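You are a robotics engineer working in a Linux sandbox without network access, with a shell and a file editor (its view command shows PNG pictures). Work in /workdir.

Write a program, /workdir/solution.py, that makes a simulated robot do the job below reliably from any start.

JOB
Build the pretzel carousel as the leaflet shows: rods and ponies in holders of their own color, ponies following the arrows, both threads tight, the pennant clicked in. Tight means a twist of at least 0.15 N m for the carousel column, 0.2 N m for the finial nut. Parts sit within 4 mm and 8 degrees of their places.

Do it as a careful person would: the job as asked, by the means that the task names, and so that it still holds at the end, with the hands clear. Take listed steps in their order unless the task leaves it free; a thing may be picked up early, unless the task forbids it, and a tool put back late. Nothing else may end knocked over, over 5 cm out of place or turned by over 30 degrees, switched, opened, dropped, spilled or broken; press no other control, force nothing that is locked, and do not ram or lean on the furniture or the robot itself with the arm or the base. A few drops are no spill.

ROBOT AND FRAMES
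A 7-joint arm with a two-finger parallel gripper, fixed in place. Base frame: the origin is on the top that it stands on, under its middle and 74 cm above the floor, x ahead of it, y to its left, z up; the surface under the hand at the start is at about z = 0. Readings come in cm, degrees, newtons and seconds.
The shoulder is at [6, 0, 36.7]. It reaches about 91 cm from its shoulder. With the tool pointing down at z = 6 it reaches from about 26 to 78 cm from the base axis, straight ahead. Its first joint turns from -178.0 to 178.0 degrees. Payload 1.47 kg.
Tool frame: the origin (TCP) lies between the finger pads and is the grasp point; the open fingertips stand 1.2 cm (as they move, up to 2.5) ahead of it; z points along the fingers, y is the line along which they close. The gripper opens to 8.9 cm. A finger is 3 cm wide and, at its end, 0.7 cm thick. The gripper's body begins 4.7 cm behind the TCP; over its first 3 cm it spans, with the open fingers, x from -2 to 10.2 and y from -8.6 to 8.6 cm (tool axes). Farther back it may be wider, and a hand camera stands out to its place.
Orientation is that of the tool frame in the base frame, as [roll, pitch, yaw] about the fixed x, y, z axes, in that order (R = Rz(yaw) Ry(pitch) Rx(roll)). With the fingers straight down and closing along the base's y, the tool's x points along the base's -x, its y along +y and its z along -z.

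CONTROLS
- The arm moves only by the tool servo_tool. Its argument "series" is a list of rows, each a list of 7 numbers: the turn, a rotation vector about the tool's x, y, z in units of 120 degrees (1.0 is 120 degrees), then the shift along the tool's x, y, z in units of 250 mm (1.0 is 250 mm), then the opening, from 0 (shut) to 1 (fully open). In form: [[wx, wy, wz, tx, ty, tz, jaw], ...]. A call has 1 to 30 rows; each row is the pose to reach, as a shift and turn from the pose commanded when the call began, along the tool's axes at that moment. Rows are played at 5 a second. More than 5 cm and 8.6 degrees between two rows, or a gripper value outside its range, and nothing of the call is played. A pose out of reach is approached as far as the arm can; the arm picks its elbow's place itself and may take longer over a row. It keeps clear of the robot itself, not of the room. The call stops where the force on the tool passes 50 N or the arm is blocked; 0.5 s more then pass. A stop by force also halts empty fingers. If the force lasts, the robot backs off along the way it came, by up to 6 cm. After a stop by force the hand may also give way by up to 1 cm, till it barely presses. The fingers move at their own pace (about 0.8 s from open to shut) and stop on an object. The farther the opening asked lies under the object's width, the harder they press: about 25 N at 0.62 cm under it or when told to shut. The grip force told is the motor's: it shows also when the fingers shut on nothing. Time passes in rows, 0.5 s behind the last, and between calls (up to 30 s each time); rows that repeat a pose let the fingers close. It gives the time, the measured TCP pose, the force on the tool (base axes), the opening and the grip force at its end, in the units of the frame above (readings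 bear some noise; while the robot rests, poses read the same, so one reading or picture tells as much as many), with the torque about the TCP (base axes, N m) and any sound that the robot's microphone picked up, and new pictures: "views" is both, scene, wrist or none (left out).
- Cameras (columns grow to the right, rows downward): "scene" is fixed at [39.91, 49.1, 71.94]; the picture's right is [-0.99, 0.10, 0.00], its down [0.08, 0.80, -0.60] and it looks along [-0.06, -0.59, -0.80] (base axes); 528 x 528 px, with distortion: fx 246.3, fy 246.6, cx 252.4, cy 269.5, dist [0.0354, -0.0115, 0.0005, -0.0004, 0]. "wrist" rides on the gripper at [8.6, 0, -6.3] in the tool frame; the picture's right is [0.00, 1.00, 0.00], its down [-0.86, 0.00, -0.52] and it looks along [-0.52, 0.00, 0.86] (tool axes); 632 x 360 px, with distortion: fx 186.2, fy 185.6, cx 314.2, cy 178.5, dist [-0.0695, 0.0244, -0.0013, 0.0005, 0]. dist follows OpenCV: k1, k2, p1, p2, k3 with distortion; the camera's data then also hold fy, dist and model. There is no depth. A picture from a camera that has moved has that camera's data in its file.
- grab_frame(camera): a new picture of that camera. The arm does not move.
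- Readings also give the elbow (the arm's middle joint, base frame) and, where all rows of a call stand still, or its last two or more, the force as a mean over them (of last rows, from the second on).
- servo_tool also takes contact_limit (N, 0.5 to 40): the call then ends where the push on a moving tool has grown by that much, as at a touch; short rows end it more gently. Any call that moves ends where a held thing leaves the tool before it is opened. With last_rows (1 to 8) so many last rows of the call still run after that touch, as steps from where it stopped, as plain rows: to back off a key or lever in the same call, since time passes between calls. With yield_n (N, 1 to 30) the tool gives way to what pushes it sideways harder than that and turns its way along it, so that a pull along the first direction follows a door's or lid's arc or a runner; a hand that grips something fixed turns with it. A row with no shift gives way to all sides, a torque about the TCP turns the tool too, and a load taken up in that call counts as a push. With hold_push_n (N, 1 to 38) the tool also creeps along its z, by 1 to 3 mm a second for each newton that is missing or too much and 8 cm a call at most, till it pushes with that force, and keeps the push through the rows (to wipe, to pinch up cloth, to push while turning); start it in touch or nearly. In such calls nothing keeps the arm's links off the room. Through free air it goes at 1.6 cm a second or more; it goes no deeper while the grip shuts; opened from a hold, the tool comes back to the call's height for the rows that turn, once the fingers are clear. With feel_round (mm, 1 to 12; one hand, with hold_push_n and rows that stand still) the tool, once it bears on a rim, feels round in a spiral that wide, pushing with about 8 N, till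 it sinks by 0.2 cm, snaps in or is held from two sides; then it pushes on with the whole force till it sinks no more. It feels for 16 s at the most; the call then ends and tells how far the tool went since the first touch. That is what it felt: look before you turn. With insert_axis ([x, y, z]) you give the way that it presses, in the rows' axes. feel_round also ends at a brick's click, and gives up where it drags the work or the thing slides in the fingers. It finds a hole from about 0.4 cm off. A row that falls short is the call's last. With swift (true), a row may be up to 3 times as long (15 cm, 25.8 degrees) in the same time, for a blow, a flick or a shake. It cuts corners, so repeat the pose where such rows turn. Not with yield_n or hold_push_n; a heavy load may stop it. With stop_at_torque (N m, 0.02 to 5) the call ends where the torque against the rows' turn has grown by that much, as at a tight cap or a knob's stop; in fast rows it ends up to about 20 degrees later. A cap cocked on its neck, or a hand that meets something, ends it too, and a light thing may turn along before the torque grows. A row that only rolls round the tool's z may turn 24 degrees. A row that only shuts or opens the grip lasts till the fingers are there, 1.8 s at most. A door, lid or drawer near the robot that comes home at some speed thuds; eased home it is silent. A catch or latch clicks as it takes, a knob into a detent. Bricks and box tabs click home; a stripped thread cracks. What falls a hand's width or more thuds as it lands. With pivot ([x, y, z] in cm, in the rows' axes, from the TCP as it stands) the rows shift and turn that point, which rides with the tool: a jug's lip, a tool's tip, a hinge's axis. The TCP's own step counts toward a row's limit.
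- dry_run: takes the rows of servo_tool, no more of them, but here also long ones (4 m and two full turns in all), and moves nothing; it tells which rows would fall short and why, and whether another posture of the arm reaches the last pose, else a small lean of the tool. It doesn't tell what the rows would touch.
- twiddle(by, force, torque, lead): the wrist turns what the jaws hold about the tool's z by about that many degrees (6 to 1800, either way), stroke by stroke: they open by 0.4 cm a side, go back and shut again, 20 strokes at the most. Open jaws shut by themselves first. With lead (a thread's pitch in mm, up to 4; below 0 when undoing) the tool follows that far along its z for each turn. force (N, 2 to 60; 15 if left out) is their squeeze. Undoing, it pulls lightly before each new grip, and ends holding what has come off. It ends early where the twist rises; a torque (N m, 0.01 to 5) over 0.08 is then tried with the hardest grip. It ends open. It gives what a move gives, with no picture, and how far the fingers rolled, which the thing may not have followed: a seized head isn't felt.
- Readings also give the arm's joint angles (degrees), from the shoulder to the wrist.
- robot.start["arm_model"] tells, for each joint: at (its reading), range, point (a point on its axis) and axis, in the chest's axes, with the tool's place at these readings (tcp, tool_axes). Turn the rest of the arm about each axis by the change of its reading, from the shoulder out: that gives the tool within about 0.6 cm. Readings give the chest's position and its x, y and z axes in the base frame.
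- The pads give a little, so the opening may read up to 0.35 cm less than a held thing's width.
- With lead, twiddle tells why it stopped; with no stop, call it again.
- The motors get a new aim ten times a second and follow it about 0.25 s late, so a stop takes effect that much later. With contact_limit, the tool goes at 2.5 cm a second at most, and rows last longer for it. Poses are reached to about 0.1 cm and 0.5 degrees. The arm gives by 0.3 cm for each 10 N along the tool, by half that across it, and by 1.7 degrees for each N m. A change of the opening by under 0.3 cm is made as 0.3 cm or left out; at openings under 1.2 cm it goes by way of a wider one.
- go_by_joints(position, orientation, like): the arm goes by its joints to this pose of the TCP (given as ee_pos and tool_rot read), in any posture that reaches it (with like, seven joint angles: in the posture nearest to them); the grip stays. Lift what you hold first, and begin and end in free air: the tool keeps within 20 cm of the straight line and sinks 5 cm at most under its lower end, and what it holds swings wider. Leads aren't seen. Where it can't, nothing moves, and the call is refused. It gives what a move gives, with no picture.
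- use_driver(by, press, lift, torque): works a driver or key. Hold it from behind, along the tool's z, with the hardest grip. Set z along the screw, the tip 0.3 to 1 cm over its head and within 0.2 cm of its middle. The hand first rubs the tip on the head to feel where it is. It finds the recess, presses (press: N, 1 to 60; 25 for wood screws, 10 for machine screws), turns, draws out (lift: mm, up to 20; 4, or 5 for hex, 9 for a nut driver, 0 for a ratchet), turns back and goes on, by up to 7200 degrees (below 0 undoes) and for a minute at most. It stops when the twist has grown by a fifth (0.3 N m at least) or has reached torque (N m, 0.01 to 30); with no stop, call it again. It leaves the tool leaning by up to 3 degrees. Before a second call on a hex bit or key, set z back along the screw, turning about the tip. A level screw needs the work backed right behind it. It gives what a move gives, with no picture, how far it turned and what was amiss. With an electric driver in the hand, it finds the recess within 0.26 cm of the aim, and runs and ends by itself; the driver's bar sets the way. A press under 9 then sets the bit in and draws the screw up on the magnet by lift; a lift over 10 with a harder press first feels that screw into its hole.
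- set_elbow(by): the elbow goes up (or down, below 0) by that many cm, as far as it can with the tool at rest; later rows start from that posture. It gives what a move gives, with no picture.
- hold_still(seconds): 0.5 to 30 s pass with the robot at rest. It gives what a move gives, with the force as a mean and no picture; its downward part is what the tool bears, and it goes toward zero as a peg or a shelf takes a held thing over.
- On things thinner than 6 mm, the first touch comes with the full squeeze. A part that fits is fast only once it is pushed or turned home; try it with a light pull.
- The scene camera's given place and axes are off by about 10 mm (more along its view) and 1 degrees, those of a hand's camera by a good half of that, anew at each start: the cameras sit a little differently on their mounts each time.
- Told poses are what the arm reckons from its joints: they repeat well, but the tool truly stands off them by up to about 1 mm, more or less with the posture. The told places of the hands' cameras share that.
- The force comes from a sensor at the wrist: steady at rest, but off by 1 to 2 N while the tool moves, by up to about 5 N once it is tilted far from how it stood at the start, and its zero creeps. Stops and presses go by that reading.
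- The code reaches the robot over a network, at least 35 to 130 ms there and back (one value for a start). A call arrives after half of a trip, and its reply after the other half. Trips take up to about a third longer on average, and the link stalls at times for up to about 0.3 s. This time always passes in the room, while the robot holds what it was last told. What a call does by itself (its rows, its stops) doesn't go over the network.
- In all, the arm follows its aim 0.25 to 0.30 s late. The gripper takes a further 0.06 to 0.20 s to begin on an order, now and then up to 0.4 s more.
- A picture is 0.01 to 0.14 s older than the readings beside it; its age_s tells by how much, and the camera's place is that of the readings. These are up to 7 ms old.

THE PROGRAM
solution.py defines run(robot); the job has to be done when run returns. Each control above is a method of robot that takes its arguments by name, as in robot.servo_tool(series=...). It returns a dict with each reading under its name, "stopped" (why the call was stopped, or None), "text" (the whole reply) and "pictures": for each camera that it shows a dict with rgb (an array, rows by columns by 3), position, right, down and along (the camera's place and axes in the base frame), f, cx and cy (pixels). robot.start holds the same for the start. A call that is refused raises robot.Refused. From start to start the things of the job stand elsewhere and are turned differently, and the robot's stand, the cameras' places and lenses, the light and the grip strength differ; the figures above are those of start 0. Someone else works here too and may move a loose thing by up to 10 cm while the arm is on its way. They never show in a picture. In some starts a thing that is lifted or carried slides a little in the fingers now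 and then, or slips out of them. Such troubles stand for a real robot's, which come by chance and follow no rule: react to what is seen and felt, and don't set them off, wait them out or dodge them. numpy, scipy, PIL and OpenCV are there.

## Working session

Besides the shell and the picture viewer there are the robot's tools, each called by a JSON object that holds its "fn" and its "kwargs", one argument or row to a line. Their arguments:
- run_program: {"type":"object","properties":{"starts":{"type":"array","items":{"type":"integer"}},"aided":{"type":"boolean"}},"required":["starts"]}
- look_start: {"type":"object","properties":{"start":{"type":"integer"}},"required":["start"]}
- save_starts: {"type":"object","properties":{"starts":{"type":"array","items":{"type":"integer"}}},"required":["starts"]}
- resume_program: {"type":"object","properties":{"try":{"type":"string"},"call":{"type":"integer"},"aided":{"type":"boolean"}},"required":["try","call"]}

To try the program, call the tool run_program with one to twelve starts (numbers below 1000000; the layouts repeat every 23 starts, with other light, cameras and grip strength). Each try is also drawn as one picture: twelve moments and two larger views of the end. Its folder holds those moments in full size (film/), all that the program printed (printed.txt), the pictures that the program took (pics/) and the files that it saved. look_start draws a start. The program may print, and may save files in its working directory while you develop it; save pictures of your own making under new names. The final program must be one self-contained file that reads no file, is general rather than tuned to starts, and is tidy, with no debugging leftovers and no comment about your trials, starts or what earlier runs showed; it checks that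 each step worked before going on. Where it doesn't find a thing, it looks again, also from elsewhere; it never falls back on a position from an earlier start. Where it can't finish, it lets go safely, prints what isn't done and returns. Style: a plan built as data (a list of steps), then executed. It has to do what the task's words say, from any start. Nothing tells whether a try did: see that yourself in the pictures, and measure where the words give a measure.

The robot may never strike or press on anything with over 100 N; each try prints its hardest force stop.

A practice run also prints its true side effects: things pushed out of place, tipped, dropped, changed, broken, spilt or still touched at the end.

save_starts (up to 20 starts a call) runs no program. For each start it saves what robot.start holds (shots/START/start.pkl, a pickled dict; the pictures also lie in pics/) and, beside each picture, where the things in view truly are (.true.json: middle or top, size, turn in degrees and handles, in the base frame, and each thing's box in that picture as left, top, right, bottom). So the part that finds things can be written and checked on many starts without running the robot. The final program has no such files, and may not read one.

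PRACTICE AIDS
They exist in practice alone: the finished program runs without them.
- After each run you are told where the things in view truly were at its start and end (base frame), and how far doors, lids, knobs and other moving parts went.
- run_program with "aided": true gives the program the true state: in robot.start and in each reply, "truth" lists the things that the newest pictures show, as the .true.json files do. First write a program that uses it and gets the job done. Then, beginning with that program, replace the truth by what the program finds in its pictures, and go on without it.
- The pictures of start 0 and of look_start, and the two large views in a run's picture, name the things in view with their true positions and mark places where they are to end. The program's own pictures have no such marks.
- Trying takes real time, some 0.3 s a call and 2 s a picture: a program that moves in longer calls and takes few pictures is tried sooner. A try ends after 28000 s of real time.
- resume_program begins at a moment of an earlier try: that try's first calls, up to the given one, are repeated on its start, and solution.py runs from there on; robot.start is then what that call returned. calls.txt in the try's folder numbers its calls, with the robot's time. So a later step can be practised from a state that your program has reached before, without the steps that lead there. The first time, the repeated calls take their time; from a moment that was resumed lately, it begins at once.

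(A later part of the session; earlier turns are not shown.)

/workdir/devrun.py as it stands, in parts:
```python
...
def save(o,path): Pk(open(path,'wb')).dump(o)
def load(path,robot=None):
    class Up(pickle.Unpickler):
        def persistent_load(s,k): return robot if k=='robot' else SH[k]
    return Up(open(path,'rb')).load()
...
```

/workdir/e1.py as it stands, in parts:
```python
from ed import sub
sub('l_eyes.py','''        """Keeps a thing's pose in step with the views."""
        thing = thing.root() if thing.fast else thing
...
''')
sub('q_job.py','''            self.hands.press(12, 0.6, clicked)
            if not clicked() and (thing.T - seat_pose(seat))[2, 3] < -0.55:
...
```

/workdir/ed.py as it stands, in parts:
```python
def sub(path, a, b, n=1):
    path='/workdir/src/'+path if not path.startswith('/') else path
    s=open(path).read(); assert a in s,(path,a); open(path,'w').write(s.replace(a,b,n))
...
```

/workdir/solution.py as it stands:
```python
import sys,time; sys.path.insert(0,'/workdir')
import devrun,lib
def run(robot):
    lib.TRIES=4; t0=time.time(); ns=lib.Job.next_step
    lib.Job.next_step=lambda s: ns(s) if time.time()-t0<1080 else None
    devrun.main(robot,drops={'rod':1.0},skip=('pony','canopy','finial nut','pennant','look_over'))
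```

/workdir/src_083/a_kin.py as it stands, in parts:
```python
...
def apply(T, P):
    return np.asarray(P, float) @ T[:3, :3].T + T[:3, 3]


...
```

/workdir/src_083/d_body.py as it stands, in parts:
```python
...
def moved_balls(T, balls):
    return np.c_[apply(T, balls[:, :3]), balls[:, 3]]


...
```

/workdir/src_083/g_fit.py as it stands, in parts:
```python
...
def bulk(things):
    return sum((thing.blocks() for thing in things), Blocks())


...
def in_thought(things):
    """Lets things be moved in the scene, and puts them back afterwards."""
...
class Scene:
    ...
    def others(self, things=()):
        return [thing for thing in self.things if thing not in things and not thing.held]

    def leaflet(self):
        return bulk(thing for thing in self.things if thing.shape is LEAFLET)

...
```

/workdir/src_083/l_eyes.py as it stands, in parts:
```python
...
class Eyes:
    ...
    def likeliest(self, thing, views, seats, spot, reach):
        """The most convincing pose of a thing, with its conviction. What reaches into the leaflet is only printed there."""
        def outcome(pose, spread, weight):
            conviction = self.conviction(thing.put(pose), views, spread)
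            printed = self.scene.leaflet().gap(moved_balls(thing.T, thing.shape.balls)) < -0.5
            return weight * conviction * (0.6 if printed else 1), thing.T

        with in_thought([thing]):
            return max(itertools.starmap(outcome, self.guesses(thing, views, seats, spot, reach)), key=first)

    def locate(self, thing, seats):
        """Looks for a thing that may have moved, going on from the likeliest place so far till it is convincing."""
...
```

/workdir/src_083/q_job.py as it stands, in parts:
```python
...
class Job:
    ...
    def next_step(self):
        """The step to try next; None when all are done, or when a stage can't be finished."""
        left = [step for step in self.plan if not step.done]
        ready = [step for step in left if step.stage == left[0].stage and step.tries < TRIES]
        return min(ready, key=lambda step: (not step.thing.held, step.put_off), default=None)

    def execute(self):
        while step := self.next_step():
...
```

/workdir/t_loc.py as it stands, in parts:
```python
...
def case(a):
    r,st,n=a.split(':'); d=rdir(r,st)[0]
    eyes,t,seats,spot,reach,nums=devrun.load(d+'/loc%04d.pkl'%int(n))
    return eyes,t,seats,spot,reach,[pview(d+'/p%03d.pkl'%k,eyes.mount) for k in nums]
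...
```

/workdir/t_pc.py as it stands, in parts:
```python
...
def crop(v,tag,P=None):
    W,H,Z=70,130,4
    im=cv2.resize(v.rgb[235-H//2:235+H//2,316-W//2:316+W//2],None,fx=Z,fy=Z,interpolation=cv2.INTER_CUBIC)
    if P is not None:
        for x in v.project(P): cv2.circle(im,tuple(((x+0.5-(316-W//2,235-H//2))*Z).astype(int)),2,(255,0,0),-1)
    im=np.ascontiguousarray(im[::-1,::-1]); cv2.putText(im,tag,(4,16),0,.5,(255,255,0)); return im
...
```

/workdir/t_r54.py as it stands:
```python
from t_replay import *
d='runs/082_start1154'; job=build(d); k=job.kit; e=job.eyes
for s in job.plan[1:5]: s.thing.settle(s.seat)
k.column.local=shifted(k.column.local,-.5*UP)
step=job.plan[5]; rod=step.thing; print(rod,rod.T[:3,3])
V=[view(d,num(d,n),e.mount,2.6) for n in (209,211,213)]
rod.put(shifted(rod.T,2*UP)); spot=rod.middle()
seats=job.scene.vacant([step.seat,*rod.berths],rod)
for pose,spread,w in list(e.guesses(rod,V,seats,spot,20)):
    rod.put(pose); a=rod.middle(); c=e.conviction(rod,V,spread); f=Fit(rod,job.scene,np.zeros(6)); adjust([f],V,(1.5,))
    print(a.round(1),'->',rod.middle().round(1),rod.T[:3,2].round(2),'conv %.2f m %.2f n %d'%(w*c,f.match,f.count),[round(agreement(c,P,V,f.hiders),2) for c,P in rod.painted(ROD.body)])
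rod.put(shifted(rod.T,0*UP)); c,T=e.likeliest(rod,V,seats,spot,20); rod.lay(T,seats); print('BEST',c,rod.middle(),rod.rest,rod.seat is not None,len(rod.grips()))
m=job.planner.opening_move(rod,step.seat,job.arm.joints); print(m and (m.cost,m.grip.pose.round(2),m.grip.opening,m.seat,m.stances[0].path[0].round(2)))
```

```bash
cd /workdir && cp lib.py solution.py; for s in 1145 1146; do echo == $s; awk '/done: seat the rod guide/{c=1} c' runs/083_start$s/log.txt | grep "##\|locate" | cut -c1-135 | head -34; done; awk '/done: seat the white rod/{c++} c>=2' runs/083_start1146/log.txt | grep -v "go_by\|pic " | cut -c1-160 | head -22
```

```text
== 1145
## done: seat the rod guide [423s]
## DROP white rod [42.5 -0.6 18.7]
## seat the white rod: the held thing left the tool [447s]
   locate white rod 3 conv 0.47 tilt 5 | at [41.3, -0.3, 10.3] err [ 0.95  0.69 -0.04] tilt 12
   locate white rod 6 conv 0.46 tilt 13 | at [41.3, -0.3, 10.3] err [0.6  0.33 2.39] tilt 12
   locate white rod 8 conv 0.52 tilt 1 | at [30.6, -13.5, 7.4] err [-8.57  7.6  -1.2 ] tilt 0
   locate white rod 4 conv 0.46 tilt 0 | at [30.6, -13.5, 7.4] err [-8.55  7.6  -0.6 ] tilt 0
## seat the white rod: no grip serves for the white rod [568s]
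   locate white rod 3 conv 0.45 tilt 1 | at [30.6, -13.5, 7.4] err [-8.53  7.66 -1.23] tilt 0
   locate white rod 6 conv 0.54 tilt 1 | at [30.6, -13.5, 7.4] err [-8.62  7.6  -1.25] tilt 0
   locate white rod 8 conv 0.43 tilt 90 | at [41.3, -0.3, 10.3] err [16.88 -4.71 -9.58] tilt 12
   locate white rod 4 conv 0.29 tilt 90 | at [41.3, -0.3, 10.3] err [14.07 -7.72 -9.58] tilt 12
## DROP white rod [ 35.2 -14.4  16.7]
## seat the white rod: the held thing left the tool [718s]
   locate white rod 3 conv 0.81 tilt 95 | at [35.8, -12.0, 1.3] err [ 0.06 -0.01 -0.07] tilt 95
## seat the white rod: no grip serves for the white rod [734s]
   locate white rod 3 conv 0.79 tilt 95 | at [35.8, -12.0, 1.3] err [ 0.05 -0.02 -0.  ] tilt 95
## DROP white rod [ 30.7 -13.5  10.6]
## seat the white rod: the white rod is not where it was [781s]
   locate white rod 3 conv 0.82 tilt 0 | at [30.7, -13.5, 7.4] err [ 0.02 -0.06  0.03] tilt 0
## seat the white rod: the white rod doesn't go in [952s]
   locate base 3 conv 0.68 tilt 0 | at [37.8, -2.5, 2.1] err [-0.03 -0.04  0.01] tilt 0
   locate base 6 conv 0.64 tilt 0 | at [37.8, -2.5, 2.1] err [-0.03 -0.06  0.01] tilt 0
## done: make room round the base [1010s]
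## seat the white rod: the white rod doesn't go in [1152s]
   locate base 3 conv 0.78 tilt 0 | at [37.8, -2.5, 2.1] err [-0.03 -0.05  0.01] tilt 0
## not done: make room round the base [1201s]
## not done: seat the white rod [1201s]
## not done: seat the white rod [1201s]
## not done: seat the white rod [1201s]
## not done: seat the pink rod [1201s]
## not done: seat the pink rod [1201s]
## not done: seat the pink rod [1201s]
## end real 1201s cpu 172s mem 402
== 1146
## done: seat the rod guide [334s]
## DROP white rod [33.3 42.4 26.3]
## seat the white rod: the held thing left the tool [351s]
   locate white rod 3 conv 0.40 tilt 37 | at [32.3, 21.2, 7.4] err [-2.96 18.45 -2.93] tilt 0
   locate white rod 6 conv 0.63 tilt 91 | at [30.0, 67.6, 0.8] err [-0.19  0.02 -0.07] tilt 90
   locate white rod 3 conv 0.72 tilt 90 | at [29.9, 67.4, 0.7] err [-0.08  0.13  0.02] tilt 90
   locate white rod 3 conv 0.71 tilt 90 | at [29.8, 66.9, 0.7] err [-0.13  0.09  0.02] tilt 90
   locate white rod 3 conv 0.75 tilt 90 | at [29.7, 58.9, 0.7] err [-0.05  0.05  0.02] tilt 90
## seat the white rod: the white rod is not where it was [564s]
   locate white rod 3 conv 0.77 tilt 90 | at [32.5, 50.7, 0.8] err [-0.01  0.13 -0.08] tilt 90
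## done: seat the white rod [642s]
## DROP white rod [31.4 31.4 15.5]
## seat the white rod: the held thing left the tool [665s]
   locate white rod 3 conv 0.73 tilt 92 | at [26.7, 21.1, 1.9] err [ 0.07 -0.06 -0.1 ] tilt 90
## done: seat the white rod [744s]
## seat the white rod: the fingers don't get round the white rod [757s]
   locate rod rack 3 conv 0.50 tilt 0 
   locate rod rack 6 conv 0.48 tilt 0 
   locate rod rack 8 conv 0.59 tilt 0 
   locate rod rack 4 conv 0.50 tilt 0 
   locate white rod 3 conv 0.76 tilt 0 | at [32.3, 21.2, 7.4] err [-0.04  0.09  0.02] tilt 0
## seat the white rod: the fingers don't get round the white rod [873s]
   locate rod rack 3 conv 0.49 tilt 0 
   locate rod rack 6 conv 0.43 tilt 0 
   locate rod rack 8 conv 0.60 tilt 0 
   locate rod rack 4 conv 0.52 tilt 0 
   locate white rod 3 conv 0.71 tilt 0 | at [32.3, 21.2, 7.4] err [-0.    0.11  0.02] tilt 0
## seat the white rod: the fingers don't get round the white rod [977s]
   locate rod rack 3 conv 0.52 tilt 0 
   locate rod rack 6 conv 0.54 tilt 0 
   locate rod rack 8 conv 0.58 tilt 0 
   locate rod rack 4 conv 0.53 tilt 0 
   locate white rod 3 conv 0.68 tilt 0 | at [32.3, 21.2, 7.4] err [-0.04  0.1   0.02] tilt 0
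   locate white rod 6 conv 0.67 tilt 0 | at [32.3, 21.2, 7.4] err [0.02 0.12 0.  ] tilt 0
## done: seat the white rod [744s]
344 servo  n1 d0.00 dq3 0 t 748.8 [28.33, 32.04, 26.36] [179.7, 60.0, -175.5] F [-0.3, 0.3, -0.7] T [-0.01, -0.11, -0.06] w 2.57 q [75, -12, 5, 155, -81, 57, -4
   fit white rod  n54 m1.00 [-0.04 -0.03 -0.  ] [-0.1  0.  -0. ] | err [-0.03  0.01] z0 1.2/1.2 tilt 0
   fit white rod  n54 m1.00 [-0.43 -0.23 -0.  ] [-0. -0. -0.] | err [-0.03  0.01] z0 1.2/1.2 tilt 0
   fit white rod  n54 m1.00 [ 0.35  0.18 -0.  ] [-0.1  0.1 -0. ] | err [-0.04  0.01] z0 1.2/1.2 tilt 0
   fit white rod  n54 m1.00 [-0.04 -0.03 -0.  ] [-0.1  0.  -0. ] | err [-0.03  0.01] z0 1.2/1.2 tilt 0
348 servo {'contact_limit': 7.0} n5 d11.10 dq3 0 t 757.1 [32.22, 21.33, 17.78] [-179.8, 15.1, 117.5] F [-0.5, 0.5, -0.5] T [-0.07, -0.08, 0.01] w 2.57 q [46, -6
   fit white rod  n52 m0.77 [ 0.01  0.04 -0.01] [-0.  -0.   0.1] | err [-0.02  0.05] z0 1.2/1.2 tilt 0
   fit white rod  n52 m0.77 [-0.37 -0.17 -0.01] [ 0.  -0.1  0.1] | err [-0.02  0.05] z0 1.2/1.2 tilt 0
   fit white rod  n52 m0.79 [ 0.4   0.25 -0.  ] [-0.  0.  0.] | err [-0.03  0.05] z0 1.2/1.2 tilt 0
   fit white rod  n52 m0.77 [ 0.01  0.04 -0.01] [-0.  -0.   0.1] | err [-0.02  0.05] z0 1.2/1.2 tilt 0
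350 servo {'contact_limit': 7.0} n2 d0.90 dq3 0 t 758.5 [32.21, 21.38, 16.92] [-179.8, 15.0, 117.5] F [-0.4, 0.4, -0.5] T [-0.07, -0.07, 0.01] w 2.57 q [46, -4,
351 servo {'contact_limit': 4.0} n8 d2.60 dq3 0 t 760.6 [32.3, 21.45, 15.07] [-179.8, 15.0, 117.5] F [-0.3, 0.4, 0.5] T [-0.08, -0.05, 0.01] w 2.57 q [45, 0, 0,
    ['stopped in row 8: TOUCH']
## seat the white rod: the fingers don't get round the white rod [757s]
352 servo  n3 d1.84 dq3 0 t 761.8 [32.24, 21.42, 16.95] [-179.9, 15.0, 117.5] F [-0.2, 0.2, -0.6] T [-0.04, -0.04, 0.0] w 2.57 q [45, -4, 0, 151, -22, 40, -54]
353 servo  n12 d12.00 dq3 1 t 764.7 [32.21, 21.4, 28.95] [-179.9, 15.0, 117.5] F [-0.5, 0.3, -0.6] T [-0.05, -0.08, 0.01] w 2.57 q [46, -19, 1, 142, -15, 63, -6
   locate rod rack 3 conv 0.50 tilt 0 
   locate rod rack 6 conv 0.48 tilt 0 
   locate rod rack 8 conv 0.59 tilt 0 
   locate rod rack 4 conv 0.50 tilt 0 
   locate white rod 3 conv 0.76 tilt 0 | at [32.3, 21.2, 7.4] err [-0.04  0.09  0.02] tilt 0
```

```bash
cd /workdir && grep -B4 "fingers don't get" runs/083_start1146/log.txt | grep -v "fit " | cut -c1-165; grep -B12 "fingers don't get" runs/083_start1146/log.txt | grep " pic "; tail -12 runs/083_start1148/log.txt | grep "##\|locate"; python3 - <<'E'
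import pickle,re,subprocess
from PIL import Image
ns=re.findall(r'p(\d+)',subprocess.getoutput("grep -B12 \"fingers don't get\" runs/083_start1146/log.txt | grep ' pic '"))
M=Image.new('RGB',(500*len(ns[:3]),500))
for i,n in enumerate(ns[-3:] if len(ns)<4 else ns[1::2]):
    p=pickle.load(open('runs/083_start1146/p%s.pkl'%n,'rb')); M.paste(Image.fromarray(p['rgb'].astype('uint8')).crop((216,100,416,300)).resize((500,500),Image.LANCZOS),(500*i,0))
    print([(t['name'][:5],t['centre'],t['tilt']) for t in p['truth'] if 'pretzel' in t['name'] and t['centre'][2]<8])
M.save('v/a.png')
E
```

```text
350 servo {'contact_limit': 7.0} n2 d0.90 dq3 0 t 758.5 [32.21, 21.38, 16.92] [-179.8, 15.0, 117.5] F [-0.4, 0.4, -0.5] T [-0.07, -0.07, 0.01] w 2.57 q [46, -4, 0, 1
351 servo {'contact_limit': 4.0} n8 d2.60 dq3 0 t 760.6 [32.3, 21.45, 15.07] [-179.8, 15.0, 117.5] F [-0.3, 0.4, 0.5] T [-0.08, -0.05, 0.01] w 2.57 q [45, 0, 0, 151,
    ['stopped in row 8: TOUCH']
## seat the white rod: the fingers don't get round the white rod [757s]
--
411 servo {'contact_limit': 7.0} n2 d0.90 dq3 0 t 865.8 [32.36, 21.28, 16.65] [-179.6, -0.1, 161.7] F [-0.6, 0.3, -0.6] T [-0.03, -0.09, 0.0] w 2.52 q [39, -7, 0, 15
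412 servo {'contact_limit': 4.0} n8 d2.60 dq3 0 t 867.2 [32.37, 21.32, 15.89] [-179.6, -0.1, 161.2] F [-0.9, 0.3, -0.2] T [-0.05, -0.13, 0.0] w 2.57 q [39, -5, 0, 15
    ['stopped in row 4: TOUCH']
## seat the white rod: the fingers don't get round the white rod [873s]
--
472 servo {'contact_limit': 7.0} n2 d0.90 dq3 -0 t 971.8 [32.29, 21.2, 16.62] [180.0, 0.0, 147.2] F [-0.6, 0.4, -0.7] T [-0.05, -0.08, 0.0] w 2.57 q [39, -7, 0, 155,
473 servo {'contact_limit': 4.0} n8 d2.60 dq3 0 t 973.1 [32.41, 21.25, 15.9] [180.0, 0.0, 147.2] F [-0.7, 0.4, -0.8] T [-0.06, -0.11, 0.0] w 2.57 q [39, -6, 0, 156, 
    ['stopped in row 4: TOUCH']
## seat the white rod: the fingers don't get round the white rod [977s]
349 pic p079
410 pic p102
471 pic p125
   locate pink rod 6 conv 0.60 tilt 36 | at [51.6, 3.1, 9.0] err [ 0.07 -0.    0.15] tilt 37
## not done: seat the pink rod [1099s]
## end real 1099s cpu 166s mem 360
[('pink ', [20.9, 21.8, 7.4], 0), ('white', [32.3, 21.2, 7.4], 0), ('pink ', [23.9, 21.9, 7.4], 10), ('pink ', [29.3, 20.8, 7.4], 11)]
[('pink ', [20.9, 21.8, 7.4], 0), ('white', [32.3, 21.2, 7.4], 0), ('pink ', [23.9, 21.9, 7.4], 10), ('pink ', [29.2, 20.7, 7.4], 11)]
[('pink ', [20.9, 21.8, 7.4], 0), ('white', [32.3, 21.2, 7.4], 0), ('pink ', [23.9, 21.9, 7.4], 10), ('pink ', [29.3, 20.7, 7.4], 11)]
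```

View /workdir/v/a.png

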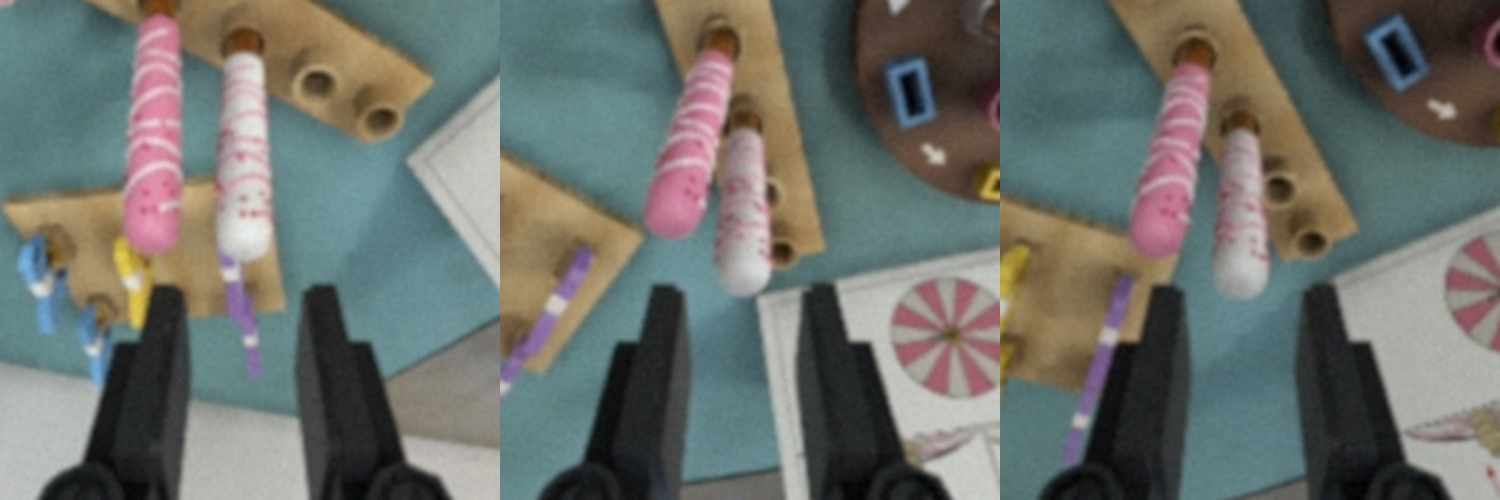

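```bash
cd /workdir && python3 - <<'E'
from ed import sub
sub('l_eyes.py','''        """The most convincing pose of a thing, with its conviction. What reaches into the leaflet is only printed there."""
        def outcome(pose, spread, weight):
            conviction = self.conviction(thing.put(pose), views, spread)
            printed = self.scene.leaflet().gap(moved_balls(thing.T, thing.shape.balls)) < -0.5
            return weight * conviction * (0.6 if printed else 1), thing.T

        with in_thought([thing]):
''','''        """The most convincing pose of a thing, with its conviction.
        A pose that reaches into the leaflet or into another thing of its kind has most likely mistaken these for it."""
        def outcome(pose, spread, weight):
            conviction = self.conviction(thing.put(pose), views, spread)
            mistaken = decoys.gap(moved_balls(thing.T, thing.shape.balls)) < -0.5
            return weight * conviction * (0.6 if mistaken else 1), thing.T

        decoys = bulk(other for other in self.scene.others([thing]) if other.shape in (LEAFLET, thing.shape))
        with in_thought([thing]):
''')
sub('q_job.py','''        """The step to try next; None when all are done, or when a stage can't be finished."""
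        left =''','''        """The step to try next; None when all are done, or when a stage can't be finished.
        A part that keeps giving trouble in its holder waits for the others, as they may be in its way."""
        def delay(step):
            return not step.thing.held, step.put_off + (step.tries // 3 if step.thing.host else 0)

        left =''')
sub('q_job.py','return min(ready, key=lambda step: (not step.thing.held, step.put_off), default=None)','return min(ready, key=delay, default=None)')
E
sh mk.sh; awk 'length>130' lib.py; python3 t_unused.py; python3 t_r54.py | grep BEST
cat > t_r45.py <<'E'
from t_loc import *
import glob
for st in (1145,1148):
  for f in sorted(glob.glob('runs/083_start%d/loc*.pkl'%st))[:7] if st==1145 else sorted(glob.glob('runs/083_start%d/loc*.pkl'%st))[-3:]:
    eyes,t,seats,spot,reach,V=case('083:%d:%s'%(st,f[-8:-4])); c,T=eyes.likeliest(t,V,seats,spot,reach); print(f[-8:-4],t,len(V),'%.2f'%c,apply(T,(0,0,6.2)).round(1),flush=True)
E
cat > t_gap.py <<'E'
import devrun,glob
from lib import *
for d in sorted(glob.glob('runs/08[03]_start*')+glob.glob('runs/069_start*')):
    try: j=devrun.load(sorted(glob.glob(d+'/job*.pkl'))[0])
    except Exception: continue
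    print(d[-4:],min((round(j.scene.leaflet().gap(moved_balls(t.T,t.shape.balls)),1),t.name) for t in j.kit.loose if t.shape is not LEAFLET),end='; ')
E
python3 t_r45.py > o1 2>&1 & python3 t_gap.py; wait; echo; cat o1; cp lib.py solution.py; rm -rf src_084; cp -r src src_084
```

```text
['__add__']
BEST 0.7582668686759543 [ 27.10874215 -30.90806747   3.19219383] lying True 0
1066 (3.3, 'finial nut'); 1071 (4.2, 'base'); 1076 (4.4, 'rod rack'); 1077 (3.3, 'rod rack'); 1079 (4.9, 'base'); 1080 (3.2, 'rod rack'); 1122 (4.5, 'rod rack'); 1129 (4.0, 'pony tray'); 1132 (3.4, 'rod rack'); 1135 (3.5, 'finial nut'); 1140 (4.3, 'base'); 1145 (4.5, 'rod rack'); 1146 (3.3, 'rod rack'); 1147 (2.9, 'rod rack'); 1148 (4.9, 'base'); 1153 (4.9, 'base'); 1154 (4.0, 'rod rack'); 1156 (2.7, 'rod rack'); 
0065 column 3 0.96 [34.3 23.1  1.1]
0094 column 3 0.75 [36.8 25.6  6.2]
0196 white rod 3 0.47 [42.3  0.4 10.3]
0206 white rod 6 0.46 [41.9  0.  12.7]
0226 white rod 8 0.36 [58.2 -5.   0.7]
0241 white rod 4 0.27 [22.1 -5.9  6.8]
0249 white rod 3 0.36 [ 18.2 -18.6   4.8]
0430 pink rod 3 0.77 [40.6 28.7  0.7]
0478 pink rod 3 0.67 [51.7  3.1  9.1]
0487 pink rod 6 0.60 [51.7  3.1  9.1]
```

```bash
cd /workdir && cmp solution.py lib.py && wc -l solution.py && python3 -c "import ast;ast.parse(open('solution.py').read());print('ok')" && ls runs | tail -3
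```

```text
2738 solution.py
ok
083_start1153
083_start1154
083_start1156
```

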